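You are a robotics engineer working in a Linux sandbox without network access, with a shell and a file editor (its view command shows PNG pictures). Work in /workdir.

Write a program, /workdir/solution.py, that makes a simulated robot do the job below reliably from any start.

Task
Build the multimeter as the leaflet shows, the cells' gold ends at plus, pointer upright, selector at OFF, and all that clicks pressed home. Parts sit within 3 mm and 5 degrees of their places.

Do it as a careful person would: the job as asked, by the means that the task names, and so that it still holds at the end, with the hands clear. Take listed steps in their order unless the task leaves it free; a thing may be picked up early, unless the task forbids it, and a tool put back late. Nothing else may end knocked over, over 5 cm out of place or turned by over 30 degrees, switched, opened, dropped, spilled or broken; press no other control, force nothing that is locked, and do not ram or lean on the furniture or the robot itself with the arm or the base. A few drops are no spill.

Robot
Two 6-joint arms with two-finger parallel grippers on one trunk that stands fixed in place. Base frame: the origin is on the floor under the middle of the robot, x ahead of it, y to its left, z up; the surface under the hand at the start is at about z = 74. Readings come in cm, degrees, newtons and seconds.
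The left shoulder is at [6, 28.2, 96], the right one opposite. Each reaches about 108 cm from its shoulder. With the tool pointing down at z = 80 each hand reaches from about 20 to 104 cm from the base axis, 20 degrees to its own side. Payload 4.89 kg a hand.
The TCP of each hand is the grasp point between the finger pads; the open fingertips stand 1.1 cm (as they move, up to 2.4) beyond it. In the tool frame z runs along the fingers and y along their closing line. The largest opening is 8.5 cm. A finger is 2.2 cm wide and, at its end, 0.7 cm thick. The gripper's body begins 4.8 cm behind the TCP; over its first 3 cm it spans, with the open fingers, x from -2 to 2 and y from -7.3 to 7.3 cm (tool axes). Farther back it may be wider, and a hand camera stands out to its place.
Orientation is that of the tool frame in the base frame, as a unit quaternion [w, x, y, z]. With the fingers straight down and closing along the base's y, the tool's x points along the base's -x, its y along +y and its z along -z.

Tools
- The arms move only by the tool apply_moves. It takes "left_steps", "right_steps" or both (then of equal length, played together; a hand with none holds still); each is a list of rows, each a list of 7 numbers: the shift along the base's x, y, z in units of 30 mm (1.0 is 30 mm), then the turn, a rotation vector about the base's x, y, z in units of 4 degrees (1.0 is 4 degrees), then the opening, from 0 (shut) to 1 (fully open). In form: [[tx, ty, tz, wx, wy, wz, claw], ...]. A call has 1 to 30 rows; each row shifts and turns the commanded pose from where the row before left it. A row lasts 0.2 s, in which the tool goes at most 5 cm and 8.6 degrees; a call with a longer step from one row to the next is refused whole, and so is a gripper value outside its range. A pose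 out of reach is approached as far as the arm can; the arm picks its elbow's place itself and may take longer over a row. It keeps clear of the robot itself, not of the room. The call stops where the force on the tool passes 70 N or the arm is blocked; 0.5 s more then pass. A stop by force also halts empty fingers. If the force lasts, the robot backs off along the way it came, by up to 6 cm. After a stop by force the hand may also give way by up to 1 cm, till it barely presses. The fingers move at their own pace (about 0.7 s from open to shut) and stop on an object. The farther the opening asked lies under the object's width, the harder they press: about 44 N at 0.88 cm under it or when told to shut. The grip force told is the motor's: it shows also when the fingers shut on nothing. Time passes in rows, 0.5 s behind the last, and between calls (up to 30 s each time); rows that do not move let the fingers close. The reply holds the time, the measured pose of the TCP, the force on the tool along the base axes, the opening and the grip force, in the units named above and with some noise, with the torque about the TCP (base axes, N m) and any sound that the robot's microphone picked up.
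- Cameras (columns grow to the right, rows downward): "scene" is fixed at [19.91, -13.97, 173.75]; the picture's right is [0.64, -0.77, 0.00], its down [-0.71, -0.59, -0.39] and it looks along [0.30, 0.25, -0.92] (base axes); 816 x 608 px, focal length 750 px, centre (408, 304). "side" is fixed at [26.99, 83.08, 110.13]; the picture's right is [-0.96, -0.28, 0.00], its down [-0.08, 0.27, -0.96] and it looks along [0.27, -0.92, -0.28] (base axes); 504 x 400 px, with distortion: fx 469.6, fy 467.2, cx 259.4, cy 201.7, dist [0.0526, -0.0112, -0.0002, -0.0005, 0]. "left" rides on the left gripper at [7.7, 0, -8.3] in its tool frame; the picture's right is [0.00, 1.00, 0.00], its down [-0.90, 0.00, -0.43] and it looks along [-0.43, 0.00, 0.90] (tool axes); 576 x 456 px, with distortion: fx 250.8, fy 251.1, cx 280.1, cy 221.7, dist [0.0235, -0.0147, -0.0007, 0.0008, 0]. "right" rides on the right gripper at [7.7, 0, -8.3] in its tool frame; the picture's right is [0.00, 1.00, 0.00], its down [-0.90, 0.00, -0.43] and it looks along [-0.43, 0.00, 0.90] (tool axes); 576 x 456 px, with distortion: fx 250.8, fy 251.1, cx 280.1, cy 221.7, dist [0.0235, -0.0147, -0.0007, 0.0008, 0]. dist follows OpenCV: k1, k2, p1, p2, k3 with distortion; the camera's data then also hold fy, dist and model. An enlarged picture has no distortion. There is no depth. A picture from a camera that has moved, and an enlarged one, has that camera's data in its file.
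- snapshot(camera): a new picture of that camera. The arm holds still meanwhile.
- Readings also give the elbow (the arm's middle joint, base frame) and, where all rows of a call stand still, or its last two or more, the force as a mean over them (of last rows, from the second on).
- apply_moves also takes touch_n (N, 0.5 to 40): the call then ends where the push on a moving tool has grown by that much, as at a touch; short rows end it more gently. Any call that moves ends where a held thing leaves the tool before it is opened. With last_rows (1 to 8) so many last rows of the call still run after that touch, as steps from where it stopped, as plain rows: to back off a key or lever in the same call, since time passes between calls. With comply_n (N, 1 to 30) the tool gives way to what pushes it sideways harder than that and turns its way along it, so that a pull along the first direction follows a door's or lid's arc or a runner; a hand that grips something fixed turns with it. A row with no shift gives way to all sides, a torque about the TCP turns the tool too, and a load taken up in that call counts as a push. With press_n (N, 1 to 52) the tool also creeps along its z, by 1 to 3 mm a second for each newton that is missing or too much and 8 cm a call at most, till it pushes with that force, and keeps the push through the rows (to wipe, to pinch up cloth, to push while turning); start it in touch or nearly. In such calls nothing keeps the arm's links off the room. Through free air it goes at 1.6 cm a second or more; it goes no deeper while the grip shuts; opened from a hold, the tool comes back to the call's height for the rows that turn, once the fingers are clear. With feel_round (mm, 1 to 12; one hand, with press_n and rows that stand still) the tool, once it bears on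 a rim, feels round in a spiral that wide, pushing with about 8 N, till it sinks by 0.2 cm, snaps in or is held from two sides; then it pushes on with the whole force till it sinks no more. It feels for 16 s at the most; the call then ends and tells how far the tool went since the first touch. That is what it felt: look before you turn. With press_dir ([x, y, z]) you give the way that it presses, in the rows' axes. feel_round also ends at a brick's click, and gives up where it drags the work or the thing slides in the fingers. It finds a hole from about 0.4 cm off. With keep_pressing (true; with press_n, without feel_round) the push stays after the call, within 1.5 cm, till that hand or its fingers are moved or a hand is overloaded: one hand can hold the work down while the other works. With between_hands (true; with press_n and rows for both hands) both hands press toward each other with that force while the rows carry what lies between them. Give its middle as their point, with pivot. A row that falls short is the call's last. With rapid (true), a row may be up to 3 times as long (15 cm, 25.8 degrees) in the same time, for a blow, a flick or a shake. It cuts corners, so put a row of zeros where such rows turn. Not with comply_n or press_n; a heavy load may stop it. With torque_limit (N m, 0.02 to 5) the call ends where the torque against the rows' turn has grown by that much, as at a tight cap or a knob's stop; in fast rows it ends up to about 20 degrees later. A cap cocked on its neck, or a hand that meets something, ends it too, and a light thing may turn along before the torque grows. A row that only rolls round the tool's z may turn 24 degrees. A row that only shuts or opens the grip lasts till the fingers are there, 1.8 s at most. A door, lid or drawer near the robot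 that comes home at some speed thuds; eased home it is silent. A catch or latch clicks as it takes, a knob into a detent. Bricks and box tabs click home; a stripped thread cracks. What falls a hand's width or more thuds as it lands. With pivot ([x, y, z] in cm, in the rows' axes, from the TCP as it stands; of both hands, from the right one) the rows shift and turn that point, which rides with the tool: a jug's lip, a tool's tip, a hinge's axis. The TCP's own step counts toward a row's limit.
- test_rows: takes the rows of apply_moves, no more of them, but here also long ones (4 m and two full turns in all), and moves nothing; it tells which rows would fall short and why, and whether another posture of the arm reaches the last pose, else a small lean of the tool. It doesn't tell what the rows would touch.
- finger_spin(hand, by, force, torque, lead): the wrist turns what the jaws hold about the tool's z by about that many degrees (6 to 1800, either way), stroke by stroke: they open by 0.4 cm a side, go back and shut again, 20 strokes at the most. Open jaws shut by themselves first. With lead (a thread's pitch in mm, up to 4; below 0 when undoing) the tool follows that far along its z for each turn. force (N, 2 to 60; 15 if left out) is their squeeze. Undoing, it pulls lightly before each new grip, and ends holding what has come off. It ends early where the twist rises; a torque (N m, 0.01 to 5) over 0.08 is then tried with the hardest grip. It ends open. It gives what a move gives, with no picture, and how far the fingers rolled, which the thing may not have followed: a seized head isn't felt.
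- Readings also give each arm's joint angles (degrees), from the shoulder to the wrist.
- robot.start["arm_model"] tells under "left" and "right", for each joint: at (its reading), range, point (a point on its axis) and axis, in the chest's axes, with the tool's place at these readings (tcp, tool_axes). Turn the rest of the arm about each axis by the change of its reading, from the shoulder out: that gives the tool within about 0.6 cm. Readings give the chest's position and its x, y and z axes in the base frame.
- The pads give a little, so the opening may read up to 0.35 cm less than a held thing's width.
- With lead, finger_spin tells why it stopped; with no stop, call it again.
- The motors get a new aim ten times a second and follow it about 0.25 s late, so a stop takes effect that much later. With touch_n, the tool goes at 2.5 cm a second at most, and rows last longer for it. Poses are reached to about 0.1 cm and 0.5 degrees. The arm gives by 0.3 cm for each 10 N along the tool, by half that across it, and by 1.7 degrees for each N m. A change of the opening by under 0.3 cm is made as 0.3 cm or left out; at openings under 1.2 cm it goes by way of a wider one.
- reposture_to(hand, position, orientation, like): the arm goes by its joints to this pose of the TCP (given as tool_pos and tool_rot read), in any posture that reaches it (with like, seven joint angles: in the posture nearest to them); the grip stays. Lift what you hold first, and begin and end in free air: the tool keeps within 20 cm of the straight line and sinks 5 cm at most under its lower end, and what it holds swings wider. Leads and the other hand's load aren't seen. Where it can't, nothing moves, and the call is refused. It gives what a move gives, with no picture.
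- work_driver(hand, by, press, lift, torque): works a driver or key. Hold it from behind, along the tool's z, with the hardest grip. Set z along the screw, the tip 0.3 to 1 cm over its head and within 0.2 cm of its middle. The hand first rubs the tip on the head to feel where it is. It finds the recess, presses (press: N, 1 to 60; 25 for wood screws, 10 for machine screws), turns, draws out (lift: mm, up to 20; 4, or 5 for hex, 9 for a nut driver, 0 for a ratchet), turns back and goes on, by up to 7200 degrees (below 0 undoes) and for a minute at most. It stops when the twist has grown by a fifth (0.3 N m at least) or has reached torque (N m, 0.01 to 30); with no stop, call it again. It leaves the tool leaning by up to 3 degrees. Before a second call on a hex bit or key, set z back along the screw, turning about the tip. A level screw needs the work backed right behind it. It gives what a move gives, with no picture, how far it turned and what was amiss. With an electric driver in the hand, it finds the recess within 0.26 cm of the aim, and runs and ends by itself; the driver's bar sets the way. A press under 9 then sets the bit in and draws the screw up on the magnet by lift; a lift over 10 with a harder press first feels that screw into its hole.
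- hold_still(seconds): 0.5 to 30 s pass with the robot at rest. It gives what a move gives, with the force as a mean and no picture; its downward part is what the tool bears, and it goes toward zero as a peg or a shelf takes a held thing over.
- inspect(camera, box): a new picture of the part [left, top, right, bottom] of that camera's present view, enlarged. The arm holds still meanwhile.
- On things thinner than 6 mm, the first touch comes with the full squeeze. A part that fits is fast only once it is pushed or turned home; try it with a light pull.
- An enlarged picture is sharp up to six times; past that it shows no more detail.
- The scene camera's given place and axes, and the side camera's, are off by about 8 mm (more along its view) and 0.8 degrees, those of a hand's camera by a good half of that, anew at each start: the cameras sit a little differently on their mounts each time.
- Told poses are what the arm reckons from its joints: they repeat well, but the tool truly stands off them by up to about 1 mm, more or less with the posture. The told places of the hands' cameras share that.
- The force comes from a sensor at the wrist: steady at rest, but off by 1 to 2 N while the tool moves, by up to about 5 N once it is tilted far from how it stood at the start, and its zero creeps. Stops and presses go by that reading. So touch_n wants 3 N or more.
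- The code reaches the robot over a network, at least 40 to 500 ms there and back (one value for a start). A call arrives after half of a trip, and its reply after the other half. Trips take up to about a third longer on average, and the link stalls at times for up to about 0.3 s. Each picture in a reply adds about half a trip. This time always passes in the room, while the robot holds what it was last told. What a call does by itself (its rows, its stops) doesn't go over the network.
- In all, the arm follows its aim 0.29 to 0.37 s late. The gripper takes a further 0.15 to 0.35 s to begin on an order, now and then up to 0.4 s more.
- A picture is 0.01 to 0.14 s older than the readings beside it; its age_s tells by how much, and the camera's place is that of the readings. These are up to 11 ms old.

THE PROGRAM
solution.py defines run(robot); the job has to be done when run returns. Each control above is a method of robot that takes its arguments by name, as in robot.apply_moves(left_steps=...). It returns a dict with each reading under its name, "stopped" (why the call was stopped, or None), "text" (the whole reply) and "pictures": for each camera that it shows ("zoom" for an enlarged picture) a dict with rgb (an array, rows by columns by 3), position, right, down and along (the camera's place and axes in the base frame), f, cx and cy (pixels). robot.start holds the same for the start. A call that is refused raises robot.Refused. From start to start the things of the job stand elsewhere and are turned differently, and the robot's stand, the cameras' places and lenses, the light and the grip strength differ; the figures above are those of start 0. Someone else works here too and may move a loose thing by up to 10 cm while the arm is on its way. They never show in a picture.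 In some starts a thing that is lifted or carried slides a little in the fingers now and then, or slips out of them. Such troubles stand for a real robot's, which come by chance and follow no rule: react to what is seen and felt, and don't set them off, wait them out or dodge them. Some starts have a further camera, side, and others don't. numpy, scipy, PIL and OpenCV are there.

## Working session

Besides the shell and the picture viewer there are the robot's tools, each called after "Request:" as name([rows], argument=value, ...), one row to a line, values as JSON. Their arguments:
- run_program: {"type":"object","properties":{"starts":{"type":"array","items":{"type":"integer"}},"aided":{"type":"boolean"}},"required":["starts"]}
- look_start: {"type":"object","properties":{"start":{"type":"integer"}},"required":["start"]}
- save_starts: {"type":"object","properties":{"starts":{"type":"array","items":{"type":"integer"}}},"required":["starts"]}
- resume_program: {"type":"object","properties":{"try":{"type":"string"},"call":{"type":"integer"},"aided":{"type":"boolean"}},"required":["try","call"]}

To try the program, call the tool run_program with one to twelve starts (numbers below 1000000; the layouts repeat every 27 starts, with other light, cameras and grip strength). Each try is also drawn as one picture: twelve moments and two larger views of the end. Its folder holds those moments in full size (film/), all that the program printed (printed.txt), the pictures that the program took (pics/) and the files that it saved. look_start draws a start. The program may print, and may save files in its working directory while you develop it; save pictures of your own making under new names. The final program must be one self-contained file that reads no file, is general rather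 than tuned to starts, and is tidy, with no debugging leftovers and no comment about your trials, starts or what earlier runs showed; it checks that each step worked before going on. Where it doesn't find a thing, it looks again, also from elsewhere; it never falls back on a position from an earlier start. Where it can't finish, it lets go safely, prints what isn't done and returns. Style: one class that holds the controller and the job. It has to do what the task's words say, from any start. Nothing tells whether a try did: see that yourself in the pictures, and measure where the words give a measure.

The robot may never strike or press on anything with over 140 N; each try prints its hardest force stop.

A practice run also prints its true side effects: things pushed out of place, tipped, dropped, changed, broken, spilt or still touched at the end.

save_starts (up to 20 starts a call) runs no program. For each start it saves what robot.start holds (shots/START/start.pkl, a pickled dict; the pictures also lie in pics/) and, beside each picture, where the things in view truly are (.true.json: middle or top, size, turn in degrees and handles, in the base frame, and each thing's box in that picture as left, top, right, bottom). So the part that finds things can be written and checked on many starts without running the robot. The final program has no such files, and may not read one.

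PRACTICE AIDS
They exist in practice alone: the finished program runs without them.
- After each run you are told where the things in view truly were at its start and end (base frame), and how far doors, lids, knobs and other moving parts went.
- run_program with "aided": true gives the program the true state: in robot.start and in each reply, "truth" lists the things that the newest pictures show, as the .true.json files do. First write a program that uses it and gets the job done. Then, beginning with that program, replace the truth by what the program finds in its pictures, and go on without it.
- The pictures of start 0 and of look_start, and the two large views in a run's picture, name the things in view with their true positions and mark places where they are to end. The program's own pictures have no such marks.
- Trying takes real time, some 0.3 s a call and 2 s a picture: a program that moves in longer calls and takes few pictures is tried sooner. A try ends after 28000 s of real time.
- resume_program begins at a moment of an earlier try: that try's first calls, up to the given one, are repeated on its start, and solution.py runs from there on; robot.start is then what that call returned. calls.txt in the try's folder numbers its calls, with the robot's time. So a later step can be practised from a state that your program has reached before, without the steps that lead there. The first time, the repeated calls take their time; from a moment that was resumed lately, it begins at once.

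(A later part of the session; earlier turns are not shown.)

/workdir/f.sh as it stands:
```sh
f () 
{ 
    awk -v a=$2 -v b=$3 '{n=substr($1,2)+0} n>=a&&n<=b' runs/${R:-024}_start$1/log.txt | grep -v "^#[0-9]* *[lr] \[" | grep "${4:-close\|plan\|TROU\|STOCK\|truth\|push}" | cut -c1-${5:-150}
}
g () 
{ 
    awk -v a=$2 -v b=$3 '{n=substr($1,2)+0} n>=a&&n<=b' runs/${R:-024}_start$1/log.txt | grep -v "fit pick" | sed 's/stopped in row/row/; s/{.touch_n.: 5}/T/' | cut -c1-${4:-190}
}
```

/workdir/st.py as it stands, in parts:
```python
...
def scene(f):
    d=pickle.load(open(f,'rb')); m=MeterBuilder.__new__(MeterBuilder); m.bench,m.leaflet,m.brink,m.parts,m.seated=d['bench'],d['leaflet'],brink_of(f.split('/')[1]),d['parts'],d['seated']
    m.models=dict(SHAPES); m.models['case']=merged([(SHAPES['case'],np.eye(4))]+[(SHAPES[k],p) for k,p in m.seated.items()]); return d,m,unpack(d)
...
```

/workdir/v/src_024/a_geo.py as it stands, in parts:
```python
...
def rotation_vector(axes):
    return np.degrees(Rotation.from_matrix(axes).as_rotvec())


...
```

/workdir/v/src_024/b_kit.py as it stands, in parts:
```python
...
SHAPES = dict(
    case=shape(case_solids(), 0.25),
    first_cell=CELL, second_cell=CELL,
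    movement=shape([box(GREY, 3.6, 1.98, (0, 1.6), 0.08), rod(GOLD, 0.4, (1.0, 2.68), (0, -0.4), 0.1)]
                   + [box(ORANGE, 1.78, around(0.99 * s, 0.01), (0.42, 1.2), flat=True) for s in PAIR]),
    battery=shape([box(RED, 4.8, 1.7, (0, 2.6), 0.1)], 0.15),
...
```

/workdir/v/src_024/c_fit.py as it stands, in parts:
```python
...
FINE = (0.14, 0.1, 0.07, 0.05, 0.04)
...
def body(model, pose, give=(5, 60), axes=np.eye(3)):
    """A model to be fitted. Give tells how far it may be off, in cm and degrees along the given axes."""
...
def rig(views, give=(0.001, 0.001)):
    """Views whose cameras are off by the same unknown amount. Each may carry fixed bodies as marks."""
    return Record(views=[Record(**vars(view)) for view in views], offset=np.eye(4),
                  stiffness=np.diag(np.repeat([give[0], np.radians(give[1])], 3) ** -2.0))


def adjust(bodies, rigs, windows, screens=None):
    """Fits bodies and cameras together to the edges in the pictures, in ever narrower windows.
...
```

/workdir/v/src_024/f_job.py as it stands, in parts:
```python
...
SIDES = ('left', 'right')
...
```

View /workdir/v/a.png

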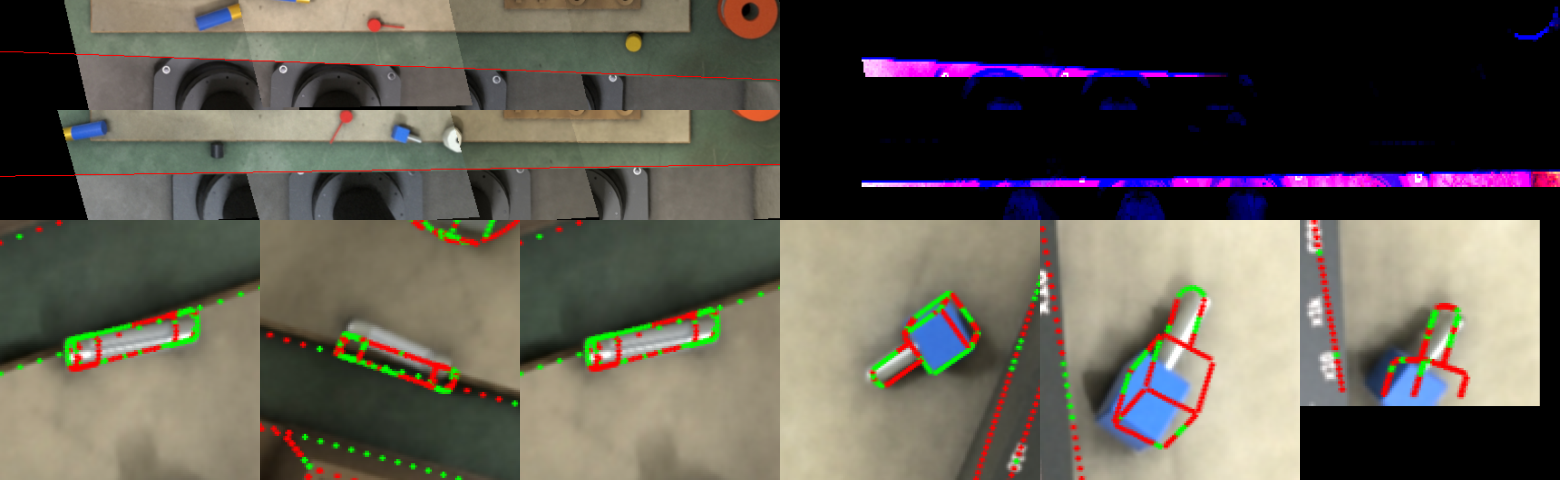

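```bash
cd /workdir; cat > t31.py <<'EOF'
from st import *
def fitq(m,V):
    bs=[body(m.models[k],m.parts[k],(.001,.001)) for k in ('case','board','scale','panel','cover','window') if k in m.parts]+[body(SHAPES['bench'],m.bench,(.001,.001))]
    adjust(bs,[rig(V)],(.05,)); return ' '.join('%.2f'%b.match for b in bs)
for f in sorted(sum((glob.glob('runs/%s/0035__survey.pkl'%r) for r in sys.argv[1:]),[])):
    d,m,V=scene(f); out=[f[5:16],fitq(m,V)]
    bs=[body(m.models[k],p,((.5,.5,.1),(.3,.3,3))) for k,p in m.parts.items() if m.models[k].radius>4]+[body(SHAPES['bench'],m.bench,((.5,.5,.002),(.01,.01,1)))]
    R={h:rig([v for v in V if v.side==h],(.6,1.2)) for h in SIDES}; adjust(bs,list(R.values()),(.8,.6,.5,.4,.3,.3,.2,.2)+FINE)
    print(*out,'->',' '.join('%.2f'%b.match for b in bs),*['%s %s'%(r.offset[:3,3].round(2),rotation_vector(r.offset[:3,:3]).round(2)) for r in R.values()],flush=True)
EOF
export OMP_NUM_THREADS=1; python3 t31.py '024*' > v/o1 & python3 t31.py '022*' > v/o2; wait; cat v/o1 v/o2
```

```text
024_start1/ 0.76 0.97 0.99 0.93 0.87 0.56 0.49 -> 0.76 0.97 0.99 0.87 0.89 0.63 0.58 [ 0.08 -0.05 -0.04] [-0.11 -0.14 -0.03] [-0.02  0.14 -0.12] [ 0.17 -0.07  0.06]
024_start11 0.74 0.95 0.99 0.94 0.90 0.97 0.55 -> 0.70 0.95 0.99 0.88 0.89 0.98 0.60 [ 0.14  0.01 -0.05] [-0.03 -0.2  -0.11] [-0.09  0.04 -0.11] [-0.03  0.09  0.08]
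024_start14 0.53 0.94 0.96 0.76 0.83 0.88 0.46 -> 0.70 0.94 0.94 0.95 0.86 0.87 0.72 [ 0.23  0.09 -0.1 ] [ 0.06 -0.37 -0.22] [ 0.06  0.07 -0.07] [-0.25 -0.16 -0.07]
024_start15 0.65 0.95 0.99 0.93 0.89 0.88 0.47 -> 0.70 0.95 0.99 0.76 0.90 0.87 0.60 [ 0.04  0.09 -0.05] [ 0.1  -0.05 -0.08] [-0.45  0.13 -0.3 ] [0.07 0.56 0.29]
024_start16 0.67 0.94 0.98 0.88 0.88 0.96 0.37 -> 0.65 0.94 0.98 0.86 0.89 0.96 0.50 [ 0.14  0.05 -0.03] [ 0.06 -0.21 -0.1 ] [-0.05 -0.04 -0.15] [-0.19 -0.01  0.03]
024_start17 0.65 0.95 0.99 0.90 0.91 0.88 0.41 -> 0.61 0.95 0.99 0.78 0.91 0.97 0.57 [ 0.07 -0.06 -0.04] [-0.12 -0.12 -0.05] [-0.2   0.07 -0.25] [-0.02  0.25  0.16]
024_start18 0.71 0.94 0.92 0.93 0.61 0.97 0.59 -> 0.71 0.95 0.94 0.92 0.76 0.95 0.60 [-0.02  0.05  0.05] [ 0.1   0.07 -0.01] [-0.12 -0.06 -0.18] [-0.23  0.15  0.15]
024_start2/ 0.58 0.96 0.99 0.67 0.93 0.93 0.43 -> 0.64 0.95 0.99 0.58 0.93 0.92 0.55 [ 0.18  0.01 -0.13] [-0.09 -0.31 -0.15] [-0.12  0.14 -0.26] [0.09 0.25 0.19]
024_start20 0.49 0.95 0.98 0.87 0.85 0.98 0.40 -> 0.59 0.95 0.99 0.82 0.85 0.90 0.52 [ 0.    0.   -0.02] [-0.02 -0.02 -0.02] [-0.06  0.05 -0.25] [-0.16  0.02 -0.02]
024_start5/ 0.63 0.75 0.86 0.91 0.81 0.78 0.44 -> 0.71 0.95 0.99 0.71 0.79 0.81 0.49 [ 0.08 -0.09 -0.09] [-0.02 -0.1  -0.12] [-0.4  -0.27 -0.27] [-0.35  0.55  0.34]
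024_start6/ 0.54 0.97 0.99 0.24 0.90 0.94 0.60 -> 0.66 0.96 0.99 0.90 0.90 0.98 0.56 [ 0.14 -0.02 -0.08] [-0.09 -0.22 -0.09] [ 0.05  0.03 -0.15] [0.05 0.13 0.  ]
024_start7/ 0.61 0.94 0.94 0.90 0.57 0.93 0.38 -> 0.66 0.94 0.94 0.90 0.62 0.91 0.50 [ 0.12  0.2  -0.08] [ 0.23 -0.2  -0.2 ] [-0.31 -0.14 -0.11] [-0.22  0.42  0.33]
022_start0/ 0.48 0.63 0.75 0.93 0.76 0.93 0.49 -> 0.66 0.96 0.98 0.92 0.89 0.99 0.53 [ 0.05  0.06 -0.09] [ 0.5  -0.2   0.08] [-0.07  0.07 -0.16] [0.04 0.   0.14]
022_start10 0.65 0.95 0.99 0.89 0.88 0.96 0.46 -> 0.68 0.95 0.99 0.89 0.88 0.94 0.46 [ 0.03 -0.01  0.02] [-0.01 -0.03 -0.01] [ 0.    0.03 -0.08] [-0.01  0.01 -0.02]
022_start12 0.54 0.75 0.72 0.89 0.77 0.96 0.50 -> 0.62 0.96 0.96 0.83 0.82 0.96 0.60 [ 0.02 -0.09  0.01] [-0.4  -0.02 -0.02] [-0.23  0.02 -0.26] [-0.13  0.22  0.32]
022_start13 0.57 0.95 0.99 0.69 0.56 0.82 0.48 -> 0.65 0.95 0.98 0.69 0.52 0.77 0.60 [ 0.11 -0.12 -0.06] [-0.22 -0.22 -0.  ] [-0.15 -0.07 -0.23] [-0.29  0.14  0.17]
022_start19 0.54 0.95 0.97 0.79 0.92 0.96 0.45 -> 0.61 0.95 0.93 0.93 0.91 0.97 0.55 [-0.02  0.05 -0.01] [0.07 0.02 0.02] [-0.08  0.1  -0.04] [-0.01  0.05  0.08]
022_start21 0.71 0.95 0.97 0.82 0.90 0.83 0.63 -> 0.71 0.95 0.99 0.85 0.90 0.97 0.71 [0.07 0.13 0.02] [ 0.2  -0.06 -0.13] [-0.21 -0.14 -0.22] [-0.44  0.34  0.2 ]
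022_start22 0.65 0.96 0.99 0.65 0.92 0.84 0.52 -> 0.68 0.95 0.97 0.57 0.83 0.95 0.71 [ 0.22  0.04 -0.16] [-0.07 -0.39 -0.24] [-0.11  0.07 -0.07] [-0.38  0.16  0.01]
022_start23 0.56 0.95 0.96 0.95 0.77 0.97 0.47 -> 0.63 0.95 0.97 0.89 0.86 0.97 0.51 [-0.1  -0.18 -0.01] [-0.27  0.15  0.14] [-0.08  0.02 -0.13] [-0.04  0.04  0.13]
022_start3/ 0.57 0.96 0.99 0.88 0.90 0.65 0.41 -> 0.62 0.96 0.99 0.78 0.89 0.51 0.55 [-0.02  0.01 -0.08] [-0.02 -0.01  0.06] [ 0.01 -0.1  -0.28] [-0.21 -0.15  0.06]
022_start4/ 0.64 0.94 0.99 0.90 0.89 0.95 0.44 -> 0.69 0.94 0.99 0.84 0.90 0.84 0.52 [-0.04 -0.03 -0.03] [-0.06  0.04  0.05] [ 0.03 -0.07 -0.23] [-0.22 -0.18  0.09]
022_start8/ 0.67 0.95 0.93 0.90 0.92 0.97 0.45 -> 0.71 0.95 0.97 0.84 0.93 0.85 0.58 [0.06 0.05 0.06] [ 0.12 -0.09 -0.04] [-0.03  0.11 -0.24] [ 0.02 -0.09  0.08]
022_start9/ 0.63 0.95 0.87 0.86 0.91 0.81 0.47 -> 0.65 0.95 0.87 0.88 0.90 0.74 0.56 [ 0.02 -0.08 -0.04] [-0.14 -0.05  0.04] [-0.11  0.01 -0.33] [-0.15 -0.01  0.16]
```

```bash
cd /workdir; cat > t32.py <<'EOF'
import re,glob,sys,numpy as np
np.set_printoptions(precision=2,suppress=True)
for f in sorted(glob.glob('runs/%s_*/log.txt'%sys.argv[1])):
    L=open(f).read().split('\n'); E={0:[],1:[]}; P=[]
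    for a,b in zip(L,L[1:]):
        if ' close ' in a and ' truth ' in b and not re.search('case|board|trimmer|selector|jack|cover',b.split('err')[0]):
            e=np.array(re.search(r'err \[(.*?)\]',b)[1].split(),float); c=np.array(re.search(r'in case \[(.*?)\]',b)[1].split(),float); E[int(c[0]>0)].append(e)
    print(f[5:17],*['%s: mean %s max %s'%('LR'[h],np.mean(e,0),np.abs(e).max(0)) for h,e in E.items() if e],'cpu',re.findall(r'cpu (\d+)',' '.join(L))[-1])
EOF
python3 t32.py 024; . ./f.sh; echo; g 5 578 612 150 | grep -v "^#[0-9]* *[lr] \["; echo; f 6 695 730; echo;  f 6 60 100; echo; f 7 415 450
```

```text
024_start1/l L: mean [0.09 0.03 0.05] max [0.11 0.04 0.06] R: mean [ 0.05 -0.01 -0.01] max [0.11 0.05 0.12] cpu 174
024_start11/ L: mean [-0.    0.03  0.02] max [0.05 0.08 0.03] R: mean [ 0.07 -0.01  0.02] max [0.09 0.08 0.03] cpu 152
024_start14/ L: mean [0.03 0.04 0.04] max [0.04 0.06 0.06] R: mean [0.03 0.06 0.04] max [0.03 0.06 0.04] cpu 187
024_start15/ L: mean [-0.02 -0.05  0.04] max [0.05 0.06 0.04] R: mean [-0.05 -0.1   0.02] max [0.11 0.15 0.03] cpu 158
024_start16/ L: mean [-0.01  0.    0.02] max [0.02 0.05 0.04] R: mean [-0.02  0.    0.04] max [0.05 0.04 0.11] cpu 173
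024_start17/ L: mean [0.03 0.01 0.06] max [0.05 0.03 0.07] R: mean [ 0.05 -0.    0.03] max [0.08 0.1  0.06] cpu 156
024_start18/ L: mean [ 0.01 -0.    0.05] max [0.04 0.04 0.06] R: mean [-0.03 -0.02  0.05] max [0.06 0.04 0.06] cpu 171
024_start2/l L: mean [0.05 0.01 0.06] max [0.07 0.03 0.09] R: mean [ 0.04 -0.09  0.04] max [0.04 0.09 0.04] cpu 128
024_start20/ L: mean [-0.04 -0.01  0.01] max [0.11 0.07 0.02] R: mean [-0.03  0.   -0.01] max [0.07 0.08 0.02] cpu 282
024_start5/l L: mean [-0.   -0.02  0.06] max [0.04 0.06 0.12] R: mean [ 0.02 -0.01  0.02] max [0.05 0.09 0.04] cpu 163
024_start6/l L: mean [ 0.07 -0.03  0.06] max [0.33 0.06 0.18] R: mean [ 0.09 -0.04  0.07] max [0.15 0.09 0.19] cpu 230
024_start7/l L: mean [-0.01 -0.01  0.06] max [0.07 0.06 0.11] R: mean [0.07 0.   0.06] max [0.11 0.02 0.07] cpu 165

#578   fit sight [[0.01 0.02 0.06] [-0.  -0.   0.1] m0.83 n1883] [[-0.17 -0.01 -0.11] [ 0.3 -0.  -0. ] m0.96 n482] off seat [-0.19 -0.04  4.62] [ 0.1 
#581   fit sight [[-0.01 -0.    0.05] [-0. -0. -0.] m0.84 n1861] [[-0.01  0.    0.02] [-0.   0.1  0. ] m0.94 n481] off seat [-0.    0.04  4.39] [ 0.1 
#583     T r [54.41, -1.01, 79.99] F[-0.6, 1.6, 0.0] w5.25/29.0 ['row 19 (right hand): TOUCH']
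#584     T r [54.41, -0.99, 80.0] F[-1.1, 1.0, 3.5] w5.25/29.1 
#588   fit sight [[ 0.   -0.02  0.04] [-0. -0. -0.] m0.83 n1832] [[-0.02 -0.06  0.  ] [-0.2  0.2 -0. ] m0.91 n403] off seat [-0.02 -0.    0.13] [-0.1 
#588   truth panel err [-0.01  0.08  0.1 ] tilt 0 vs 0 in case [0.06 0.01 2.04]
#592     T r [54.32, -0.56, 81.15] F[-0.4, 0.1, 0.1] w0.0/47.9 ['row 12 (right hand): TOUCH']
#593     T r [54.25, -0.52, 81.17] F[-0.5, 0.2, -0.3] w0.0/48.2 ['row 5 (right hand): TOUCH']
#594     {'press_n': 14} r [54.27, -0.53, 81.15] F[-3.4, -2.2, 13.5] w0.0/48.8 
#594   push panel tips 14 0.24 -> 0.22 
#595     {'press_n': 26} r [54.32, -0.57, 81.1] F[-5.8, -5.1, 24.5] w0.0/47.4 
#595   push panel tips 26 0.22 -> 0.17 
#596     {'press_n': 38} r [54.33, -0.56, 81.09] F[-6.8, -8.3, 36.3] w0.0/48.1 
#596   push panel tips 38 0.17 -> 0.16 
#597     {'press_n': 52} r [54.36, -0.54, 81.07] F[-10.5, -10.7, 51.6] w0.0/47.6 
#597   push panel tips 52 0.16 -> 0.14 
#603   fit sight [[0.   0.14 0.04] [-0.1 -0.  -0. ] m0.85 n1772] [[0.01 0.11 0.15] [-0.1  0.3  0.1] m0.90 n302] off seat [ 0.01 -0.03  0.15] [-0.   0.
#603   truth panel err [ 0.   -0.05  0.11] tilt 0 vs 0 in case [-0.03 -0.03  2.04]
#603   TROUBLE panel the part does not go home []
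#605 ===== panel t 1050.7 cpu 123

#698   truth panel err [0.13 0.1  0.09] tilt 0 vs 0 in case [ 0.12 -0.15  2.03]
#704   push panel tips 14 0.19 -> 0.18 
#705   push panel tips 26 0.18 -> 0.16 
#706   push panel tips 38 0.16 -> 0.13 
#707   push panel tips 52 0.13 -> 0.12 
#713   truth panel err [0.1  0.2  0.09] tilt 0 vs 0 in case [ 0.23 -0.12  2.03]
#713   TROUBLE panel the part does not go home []
#724   close panel moved [-0.06 -0.21  0.11] tilt 0 merit 0.63 match 0.94 LEANS 
#724   truth panel err [ 0.03 -0.01  0.19] tilt 0 vs 0 in case [ 0.23 -0.12  2.03]
#725   TROUBLE panel no free way for the right hand ['attend', 'poise', 'travel']

#64   push first_cell held 10 0.60 -> 0.17 CLICK
#68   truth first_cell err [ 0.11 -0.03  0.05] tilt 90 vs 1 in case [-2.74 -6.94  1.52]
#74   push first_cell tips 14 0.09 -> 0.02 CLICK
#80   truth first_cell err [-0.02 -0.02  0.26] tilt 90 vs 2 in case [-2.67 -6.82  1.41]
#80   TROUBLE first_cell the part does not go home []
#90   close first_cell moved [-0.02  0.02 -0.31] tilt 90 merit 0.91 match 0.89  
#90   truth first_cell err [-0.04  0.01 -0.05] tilt 90 vs 2 in case [-2.67 -6.82  1.41]
#96   close second_cell moved [ 0.09 -0.22 -0.36] tilt 77 merit 0.87 match 0.97 LEANS 
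#96   truth second_cell err [-0.01 -0.02  0.02] tilt 77 vs 13 in case [-15.05 -21.04   0.31]
#96   plan S0.7 left lean 14/0 gap 0.26/0.24 w1.45 tip [-0.48  0.   -0.05]

#416   close buzzer moved [ 0.09  0.16 -0.17] tilt 90 merit 0.88 match 0.90  
#416   truth buzzer err [ 0.   -0.01  0.05] tilt 90 vs 90 in case [-16.25  -5.96   0.65]
#416   plan R0.8 left lean 30/36 gap 0.33/0.41 w1.40 tip [ 0.13 -0.    0.63]
#434   close buzzer moved [ 0.01  0.37 -0.17] tilt 0 merit 0.91 match 0.96  
#434   truth buzzer err [-0.    0.03  0.05] tilt 0 vs 0 in case [-16.35  -6.06   0.65]
#434   TROUBLE buzzer the part does not go home []
#440   close buzzer moved [0.01 0.   0.  ] tilt 0 merit 0.91 match 0.95  
#440   truth buzzer err [0.   0.03 0.05] tilt 0 vs 0 in case [-16.35  -6.06   0.65]
#440   plan S0.1 left lean 0/0 gap 0.83/0.28 w1.40 tip [ 0.   -0.    0.66]
```

```bash
cd /workdir; cat > t33.py <<'EOF'
import re,glob,sys,collections
D=collections.defaultdict(list)
for f in sorted(sum((glob.glob('runs/%s_*/log.txt'%r) for r in sys.argv[1].split(',')),[])):
    S=collections.defaultdict(str); heard=''
    for l in open(f):
        if 'heard' in l: heard=re.findall(r"heard: ([^']*)",l)[0][0].upper()
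        if 'passed its limit' in l: heard+='!'
        m=re.search(r'push (\w+) (\w+) (\d+) (\S+) -> (\S+)',l)
        if m:
            S[m[1]]+=' %s%s:%d%s'%('h' if m[2]=='held' else '' if m[3]!='14' else '|%d '%(100*float(m[4])),m[3],100*float(m[5]),heard); heard=''
        elif heard and 'press_n' not in l and 'heard' in l: S[now]+=' (%s)'%heard; heard=''
        if '=====' in l: now=l.split()[2]
    for k,v in S.items(): D[k].append('%s%s'%(re.sub('.*start','',f[:-8]).rjust(2),v))
for k in sys.argv[2:]: print(k); print('\n'.join('   '+x for x in D[k]))
EOF
python3 t33.py 024,022 panel movement; . ./f.sh; f 5 604 660; f 6 725 790; g 7 980 1000 130 | grep -v "^#[0-9]* *[lr] \["
```

```text
panel
   10 |11 14:6 26:-6S 38:-7
   12 |8 14:4 26:0 38:-10S 52:-11
   13 h10:113 h10:112 h10:112 h10:113 h10:117 h10:113 h10:114 h10:112 h10:118 h10:122 h10:117 h10:121 h10:79 h10:60 h10:68
   19 |9 14:4 26:-10S 38:-12
   22 |8 14:4 26:3 38:-10S 52:-12
   23 |6 14:2 26:-3 38:-11S 52:-12
    3 |6 14:2 26:-1 38:-10S 52:-12
    4 |17 14:16 26:3 38:2 52:-7S
    8 |12 14:5 26:-8S 38:-9
    9 |4 14:1 26:-2 38:-5 52:-13S
    1 |11 14:7 26:4 38:2 52:-7S
   11 |8 14:4 26:1 38:-8S 52:-9
   15 |7 14:2 26:-9S 38:-10
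   16 |23 14:19 26:13 38:-1 52:-11S
   17 |16 14:15 26:12 38:-9S 52:-11
   18 |6 14:3 26:3 38:0 52:-9S
   20 |13 14:9 26:5 38:-4S 52:-6
    5 |24 14:22 26:17 38:16 52:14 |4 14:0 26:-5 38:-10S 52:-11
    6 |19 14:18 26:16 38:13 52:12 |25 14:24 26:23 38:23 52:22 |12 14:7 26:1 38:-6S 52:-8
    7 |10 14:6 26:4 38:-4S 52:-6
movement
    0 |8 14:4 26:-4S 38:-4
   10 |8 14:5 26:-4S 38:-5
   12 |15 14:12 26:9 38:-3S 52:-4
   13 |10 14:7 26:-5S 38:-6
   19 |5 14:3 26:3 38:-10S 52:-11
   22 |9 14:6 26:-4S 38:-8
   23 |12 14:-2S 26:-3
    3 |11 14:8 26:6 38:-3S 52:-4 |7 14:6
    4 |16 14:13 26:0S 38:-3
    8 |13 14:10 26:8 38:1S 52:-5 |-15 14:-16
    9 |13 14:9 26:7 38:0S 52:-1
    1 |14 14:11 26:9 38:-3S 52:1!
   11 |4 14:2 26:-1 38:-11S 52:-12
   14 |9 14:7 26:-4S 38:-5
   15 |10 14:6 26:-4S 38:-3
   16 |10 14:7 26:5 38:-6S 52:-3!
   17 |16 14:13 26:11 38:1S 52:0
   18 |10 14:7 26:-4S 38:-18 52:-7
    2 |16 14:14 26:12 38:2S 52:1
   20 h10:23 |10 14:7 26:-2S 38:-2
    5 |10 14:8 26:-2S 38:-3
    6 |10 14:8 26:6 38:-6S 52:-14
    7 |12 14:9 26:-3S 38:-4
#613   close panel moved [-0.04 -0.01  0.  ] tilt 0 merit 0.61 match 0.91 LEANS 
#613   truth panel err [-0.04 -0.06  0.12] tilt 0 vs 0 in case [-0.03 -0.03  2.04]
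#625   push panel tips 14 0.04 -> -0.00 
#626   push panel tips 26 -0.00 -> -0.05 
#627   push panel tips 38 -0.05 -> -0.10 CLICK
#628   push panel tips 52 -0.10 -> -0.11 CLICK
#634   truth panel err [-0.01  0.01  0.04] tilt 0 vs 0 in case [0.02 0.02 1.97]
#643   close window moved [-0.05 -0.06  0.12] tilt 0 merit 0.91 match 0.94  
#643   plan S0.2 right lean 0/0 gap 3.66/0.29 w5.20 tip [-0.    0.    3.44]
#725   TROUBLE panel no free way for the right hand ['attend', 'poise', 'travel']
#734   close panel moved [ 0.09 -0.02 -0.12] tilt 0 merit 0.64 match 0.95 LEANS 
#734   truth panel err [ 0.13 -0.03  0.07] tilt 0 vs 0 in case [ 0.23 -0.12  2.03]
#745   push panel tips 14 0.25 -> 0.24 
#746   push panel tips 26 0.24 -> 0.23 
#747   push panel tips 38 0.23 -> 0.23 
#748   push panel tips 52 0.23 -> 0.22 
#754   truth panel err [ 0.09 -0.05  0.08] tilt 0 vs 0 in case [-0.02 -0.13  2.03]
#754   TROUBLE panel the part does not go home []
#763   close panel moved [-0.06  0.02  0.11] tilt 0 merit 0.63 match 0.94 LEANS 
#763   truth panel err [ 0.03 -0.03  0.18] tilt 0 vs 0 in case [-0.02 -0.13  2.03]
#774   push panel tips 14 0.12 -> 0.07 
#775   push panel tips 26 0.07 -> 0.01 
#776   push panel tips 38 0.01 -> -0.06 CLICK
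#777   push panel tips 52 -0.06 -> -0.08 CLICK
#783   truth panel err [ 0.06 -0.11  0.07] tilt 0 vs 0 in case [-0.12 -0.03  1.93]
#983     T l [53.41, 2.82, 82.43] F[0.1, -0.3, 2.2] w0.0/38.2 ['row 11 (left hand): TOUCH']
#984     T l [53.41, 2.8, 82.43] F[0.2, -0.7, 2.0] w0.0/38.2 ['row 5 (left hand): TOUCH']
#985     {'press_n': 14} l [53.44, 2.78, 82.38] F[-2.2, 1.1, 13.0] w0.0/38.2 
#985   push wheel tips 14 0.08 -> 0.03 
#986     {'press_n': 26} l [53.46, 2.8, 82.27] F[-5.7, 2.9, 26.3] w0.0/37.8 ['heard: snap']
#986   push wheel tips 26 0.03 -> -0.08 CLICK
#987     {'press_n': 38} l [53.55, 2.75, 82.25] F[-5.6, 4.2, 37.5] w0.0/37.8 ['heard: pop']
#987   push wheel tips 38 -0.08 -> -0.10 
#993   fit sight [[0.03 0.06 0.02] [0.  0.  0.1] m0.91 n790] [[ 0.05  0.1  -0.02] [ 0.2 -0.2 -0. ] m0.98 n139] off seat [ 0.02  0.
#993   truth wheel err [-0.   -0.06  0.05] tilt 0 vs 0 in case [2.66 0.03 4.22]
#993 ===== selector t 1684.7 cpu 165
```

```bash
cd /workdir; grep -A4 "^#987 " runs/024_start7/log.txt | cut -c1-140; grep -h "heard" runs/02[24]*/log.txt | grep -o "heard: [^']*" | sort | uniq -c; python3 t33.py 024 first_cell second_cell board trimmer buzzer fuse pointer window cover red_jack black_jack wheel selector battery rotor scale | awk '/^[a-z]/{printf "\n%s:",$0;next}{gsub(/  +/," ");printf "%s;",$0}'
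```

```text
#987     {'press_n': 38} l [53.55, 2.75, 82.25] F[-5.6, 4.2, 37.5] w0.0/37.8 ['heard: pop']
#987   push wheel tips 38 -0.08 -> -0.10 
#988      l [53.5, 2.76, 82.29] F[-2.7, 1.1, 15.0] w0.0/38.0 ['heard: snap']
#991      l [53.38, 2.88, 83.58] F[0.1, -0.9, 0.6] w5.04/0.0 
#993   fit sight [[0.03 0.06 0.02] [0.  0.  0.1] m0.91 n790] [[ 0.05  0.1  -0.02] [ 0.2 -0.2 -0. ] m0.98 n139] off seat [ 0.02  0.03 -0.02] 
#993   truth wheel err [-0.   -0.06  0.05] tilt 0 vs 0 in case [2.66 0.03 4.22]
      1 heard: pop
    302 heard: snap

first_cell: 1 h10:22S |14 14:1 26:1; 11 h10:12S |3 14:-2; 14 h10:38 (S) |17 14:0 26:-2; 15 h10:15S |15 14:2 26:1; 16 h10:12S |3 14:-1; 17 h10:17S |17 14:3 26:2; 18 h10:41 |45 14:1S 26:-1; 2 h10:48 |44 14:2S 26:-1; 20 h10:17S |12 14:0 26:-2; 5 h10:25 |21 14:3S 26:1; 6 h10:17S |9 14:2; 7 h10:48 |39 14:2S 26:0;
second_cell: 1 h10:19S |12 14:1 26:-1; 11 h10:18S |7 14:-3 26:-5; 14 h10:23S |10 14:-3 26:-5; 15 h10:15S |9 14:4; 16 h10:12S |6 14:2; 17 h10:9S |7 14:4; 18 h10:20S |14 14:1 26:0; 2 h10:9S |7 14:3; 20 h10:46 |42 14:4S 26:-1; 5 h10:11S |7 14:2; 6 h10:18S |14 14:5 26:3; 7 h10:28 |44 14:-2S 26:-5;
board: 1 |9 14:5 26:2 38:-1 52:-11S; 11 |8 14:4 26:0 38:-12S 52:-13; 14 |5 14:1 26:-9S 38:-10; 15 |5 14:0 26:-2 38:-13S 52:-14; 16 |11 14:6 26:-5S 38:-7; 17 |10 14:5 26:-7S 38:-9; 18 |8 14:3 26:0 38:-9S 52:-10; 2 |13 14:9 26:6 38:-10S 52:-12; 20 |7 14:2 26:-12S 38:-14; 5 |16 14:12 26:-3S 38:-4; 6 |5 14:1 26:-12S 38:-13; 7 |10 14:4 26:-7S 38:-9;
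trimmer: 1 |12 14:-2S 26:-4; 11 (S) |0 14:-2; 14 (S) |-4 14:-8; 15 |11 14:-7S 26:-8; 16 (S) |1 14:-6; 17 |12 14:-2S 26:-4; 18 |9 14:-7S 26:-8; 2 (S) |1 14:-1; 20 |9 14:-5S 26:-7; 5 h10:19S |-4 14:-8; 6 |11 14:-3S 26:-5; 7 |15 14:-1S 26:-3;
buzzer: 1 h10:-4S |-4 14:-6; 11 |9 14:-7S 26:-8; 14 |12 14:-4S 26:-6; 15 |12 14:-2S 26:-4; 16 (S) |0 14:-6; 17 |9 14:-4S 26:-6; 18 |10 14:-6S 26:-8; 2 |11 14:-1S 26:-3; 20 |8 14:-7S 26:-9; 5 |6 14:-5S 26:-6; 6 |8 14:-6S 26:-8; 7 |9 14:-3S 26:-5;
fuse: 1 h10:26 |26 14:12 26:-8S 38:-10; 11 h10:28 |24 14:18 26:-9S 38:-11; 15 h10:24 |23 14:12 26:-8S 38:-10; 16 h10:30 |28 14:19 26:-6S 38:-7; 17 h10:21 |18 14:-6S 26:-8; 18 h10:32 |30 14:14 26:-9S 38:-10; 20 h10:28 |26 14:22 26:-7S 38:-8; 5 h10:0S |-1 14:-6; 6 h10:28 |26 14:14 26:-9S 38:-11; 7 h10:25 |24 14:-2S 26:-4;
pointer: 1 |12 14:-5S 26:-8; 11 |11 14:-4S 26:-6; 15 |10 14:-6S 26:-8; 16 |16 14:2S 26:0; 17 |15 14:2S 26:0; 18 |10 14:-4S 26:-6; 20 |9 14:-6S 26:-8; 5 h10:1S |-1 14:-5; 6 |9 14:-4S 26:-6; 7 (S) |6 14:-2 26:-4;
window: 1 |11 14:6 26:5 38:-8S 52:-9; 11 |9 14:5 26:-3 38:-11S 52:-12; 15 |10 14:6 26:2 38:-7S 52:-8; 16 |11 14:6 26:2 38:-9S 52:-10; 17 |10 14:8 26:-8S 38:-9; 18 |10 14:5 26:-6S 38:-8; 20 |8 14:3 26:-1 38:-6 52:-12S; 5 |7 14:2 26:-13S 38:-14; 6 |9 14:5 26:-10S 38:-11; 7 |15 14:12 26:7 38:2 52:-8S;
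cover: 1 |12 14:9 26:-4S 38:-5; 11 |7 14:-7S 26:-8; 15 |10 14:7 26:-5S 38:-5; 16 |11 14:8 26:-3S 38:-4; 17 |12 14:9 26:-1S 38:-2; 18 |11 14:-4S 26:-4; 20 |6 14:4 26:-6S 38:-7; 5 |8 14:5 26:-4S 38:-4; 6 |9 14:6 26:-6S 38:-7; 7 |9 14:5 26:-3S 38:-4;
red_jack: 1 |10 14:-3S 26:-4; 11 |8 14:-6S 26:-8; 15 |8 14:5 26:-9S 38:-11; 16 |8 14:-7S 26:-8; 17 |9 14:5 26:-7S 38:-8; 18 |7 14:3 26:-10S 38:-11; 20 |9 14:-6S 26:-8; 5 |6 14:1 26:-10S 38:-11; 6 |13 14:8 26:-4S 38:-6; 7 |11 14:5 26:-6S 38:-8;
black_jack: 1 |9 14:4 26:-7S 38:-9; 11 |11 14:-5S 26:-7; 15 |11 14:-2S 26:-4; 16 |12 14:6 26:-5S 38:-6; 17 |17 14:2S 26:0; 18 |14 14:0S 26:-2; 20 |12 14:-2S 26:-4; 5 |4 14:-8S 26:-10; 6 |6 14:-7S 26:-9; 7 |18 14:6S 26:4;
wheel: 1 |12 14:-3S 26:-5; 11 (S) |7 14:-3 26:-4; 15 h10:72 (S) |3 14:-4; 16 |13 14:-3S 26:-5; 17 |13 14:-2S 26:-4; 18 |8 14:-3S 26:-5; 20 |12 14:-4S 26:-6; 5 |12 14:-3S 26:-4; 6 (S) |-2 14:-5; 7 |8 14:3 26:-8S 38:-10P (S);
selector: 1 |8 14:5 26:-4S 38:-5; 11 |4 14:4 26:-8S 38:-8; 15 |10 14:8 26:6 38:-6S 52:-7; 16 |5 14:3 26:0 38:-10S 52:-11; 17 |9 14:-3S 26:-3; 18 |7 14:4 26:3 38:-7S 52:-8; 20 |8 14:3 26:-6S 38:-7; 5 |7 14:4 26:-8S 38:-9; 6 h10:64 |8 14:6 26:1 38:-10S 52:-11; 7 |8 14:5 26:-6S 38:-7;
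battery:;
rotor: 1 h10:180 10:-2;
scale:;
```

```bash
cd /workdir; . ./f.sh; f 7 335 434 'close\|plan\|TROU\|gripped' 130; echo; g 17 372 384 150| grep -v "^#[0-9]* *[lr] \[";  echo; g 1 378 390 150| grep -v "^#[0-9]* *[lr] \["; echo; f 20 385 440 'close\|plan\|TROU\|test' 200; echo; f 7 870 900 'close\|plan\|TROU\|test' 200; grep "=====" runs/024_start20/log.txt | awk '{printf "%s:%s ",$3,$7}'
```

```text
#344   close buzzer moved [-0.12 -0.08 -0.27] tilt 90 merit 0.75 match 0.86  
#344   plan R1.1 left lean 50/16 gap 0.14/0.21 w1.40 tip [-0.18  0.   -0.09]
#350   gripped, tip in part [-0.11  0.   -0.06]
#362   close buzzer moved [-0.14  0.24 -0.22] tilt 180 merit 0.91 match 0.92  
#362   plan R2.0 left lean 40/35 gap 0.25/0.33 w1.40 tip [ 0.17 -0.    0.65]
#368   gripped, tip in part [ 0.15 -0.    0.72]
#380   close buzzer moved [-0.01  0.2  -0.14] tilt 90 merit 0.85 match 0.89  
#380   plan R0.9 left lean 30/36 gap 0.23/0.41 w1.40 tip [ 0.13 -0.    0.63]
#386   gripped, tip in part [ 0.23 -0.    0.63]
#398   close buzzer moved [ 0.22  0.09 -0.21] tilt 180 merit 0.92 match 0.92  
#398   plan R2.0 left lean 40/35 gap 0.25/0.32 w1.40 tip [ 0.17 -0.    0.65]
#404   gripped, tip in part [ 0.22 -0.    0.7 ]
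#416   close buzzer moved [ 0.09  0.16 -0.17] tilt 90 merit 0.88 match 0.90  
#416   plan R0.8 left lean 30/36 gap 0.33/0.41 w1.40 tip [ 0.13 -0.    0.63]
#422   gripped, tip in part [ 0.15 -0.    0.65]
#434   close buzzer moved [ 0.01  0.37 -0.17] tilt 0 merit 0.91 match 0.96  
#434   TROUBLE buzzer the part does not go home []

#378   close fuse moved [ 0.06  0.03 -0.  ] tilt 90 merit 0.76 match 0.77  
#378   truth fuse err [ 0.02 -0.02  0.03] tilt 90 vs 150 in case [ 27.59 -12.9    0.24]
#378   plan S1.7 right lean 0/0 gap 0.09/0.07 w3.16 tip [ 0.42  0.67 -0.  ]
#383     T r [37.64, -31.85, 77.59] F[-0.3, -0.7, 0.8] w3.8/0.3 ['row 9 (right hand): TOUCH']
#384     T r [37.65, -31.84, 77.59] F[0.0, 0.0, 0.8] w3.8/0.3 ['row 5 (right hand): TOUCH']
#384   TROUBLE fuse something is in the way of the fingers ['pick']

#383   close fuse moved [ 0.02 -0.02 -0.02] tilt 90 merit 0.73 match 0.82  
#383   truth fuse err [ 0.04 -0.02 -0.03] tilt 90 vs 0 in case [ 18.08 -16.96   0.67]
#383   plan R2.0 right lean 30/18 gap 0.13/0.71 w0.58 tip [ 0.06 -0.    0.95]
#388     T r [26.28, -22.78, 77.91] F[-0.6, 2.4, 1.2] w1.05/0.0 ['stops so far: 1, the hardest at 97 N', 'row 9 (right hand): TOUCH']
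#389     T r [26.27, -22.78, 77.9] F[-0.2, 2.5, 1.3] w1.05/0.0 ['stops so far: 1, the hardest at 97 N', 'row 4 (right hand): TOUCH']
#389   TROUBLE fuse something is in the way of the fingers ['pick']
#390 ===== fuse t 723.7 cpu 96

#398   close fuse moved [0.04 0.03 0.  ] tilt 90 merit 0.82 match 0.83  
#398   plan S2.7 left lean 19/10 gap 0.11/0.08 w3.16 tip [-0.62  0.42 -0.  ]
#400   TROUBLE fuse no free way for the left hand ['pick', 'travel']
#406   close fuse moved [-0.02  0.   -0.  ] tilt 90 merit 0.80 match 0.77  
#406   plan S2.9 left lean 20/10 gap 0.10/0.07 w3.16 tip [-0.62 -0.42  0.  ]
#408   TROUBLE fuse no free way for the left hand ['pick', 'travel']
#414   close fuse moved [ 0.02 -0.   -0.  ] tilt 90 merit 0.82 match 0.81  
#414   plan S4.4 left lean 20/10 gap 0.11/0.08 w3.16 tip [-0.62  0.42 -0.  ]
#416   TROUBLE fuse no free way for the left hand ['pick', 'travel']
#422   close fuse moved [-0.01  0.    0.  ] tilt 90 merit 0.81 match 0.82  
#422   plan S4.5 left lean 19/10 gap 0.10/0.07 w3.16 tip [-0.62  0.42 -0.  ]
#424   TROUBLE fuse no free way for the left hand ['pick', 'travel']
#430   close fuse moved [-0.01 -0.   -0.  ] tilt 90 merit 0.81 match 0.78  
#430   plan R2.9 right lean 24/16 gap 0.05/0.20 w3.16 tip [-0.22  0.58 -0.  ]

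#882   close black_jack moved [ 0.12 -0.01  0.  ] tilt 90 merit 0.84 match 0.98  
#882   plan S2.8 left lean 20/70 gap 0.12/0.13 w1.40 tip [ 0.38 -0.    1.72]
#892   TROUBLE black_jack no free way for the left hand ['insert', 'travel']
first_cell:37 second_cell:46 movement:52 battery:61 board:64 trimmer:75 buzzer:86 fuse:90 fuse:104 fuse:118 fuse:139 fuse:166 rotor:224 scale:230 pointer:234 panel:238 window:244 cover:249 red_jack:255 black_jack:269 wheel:277 selector:282 
```

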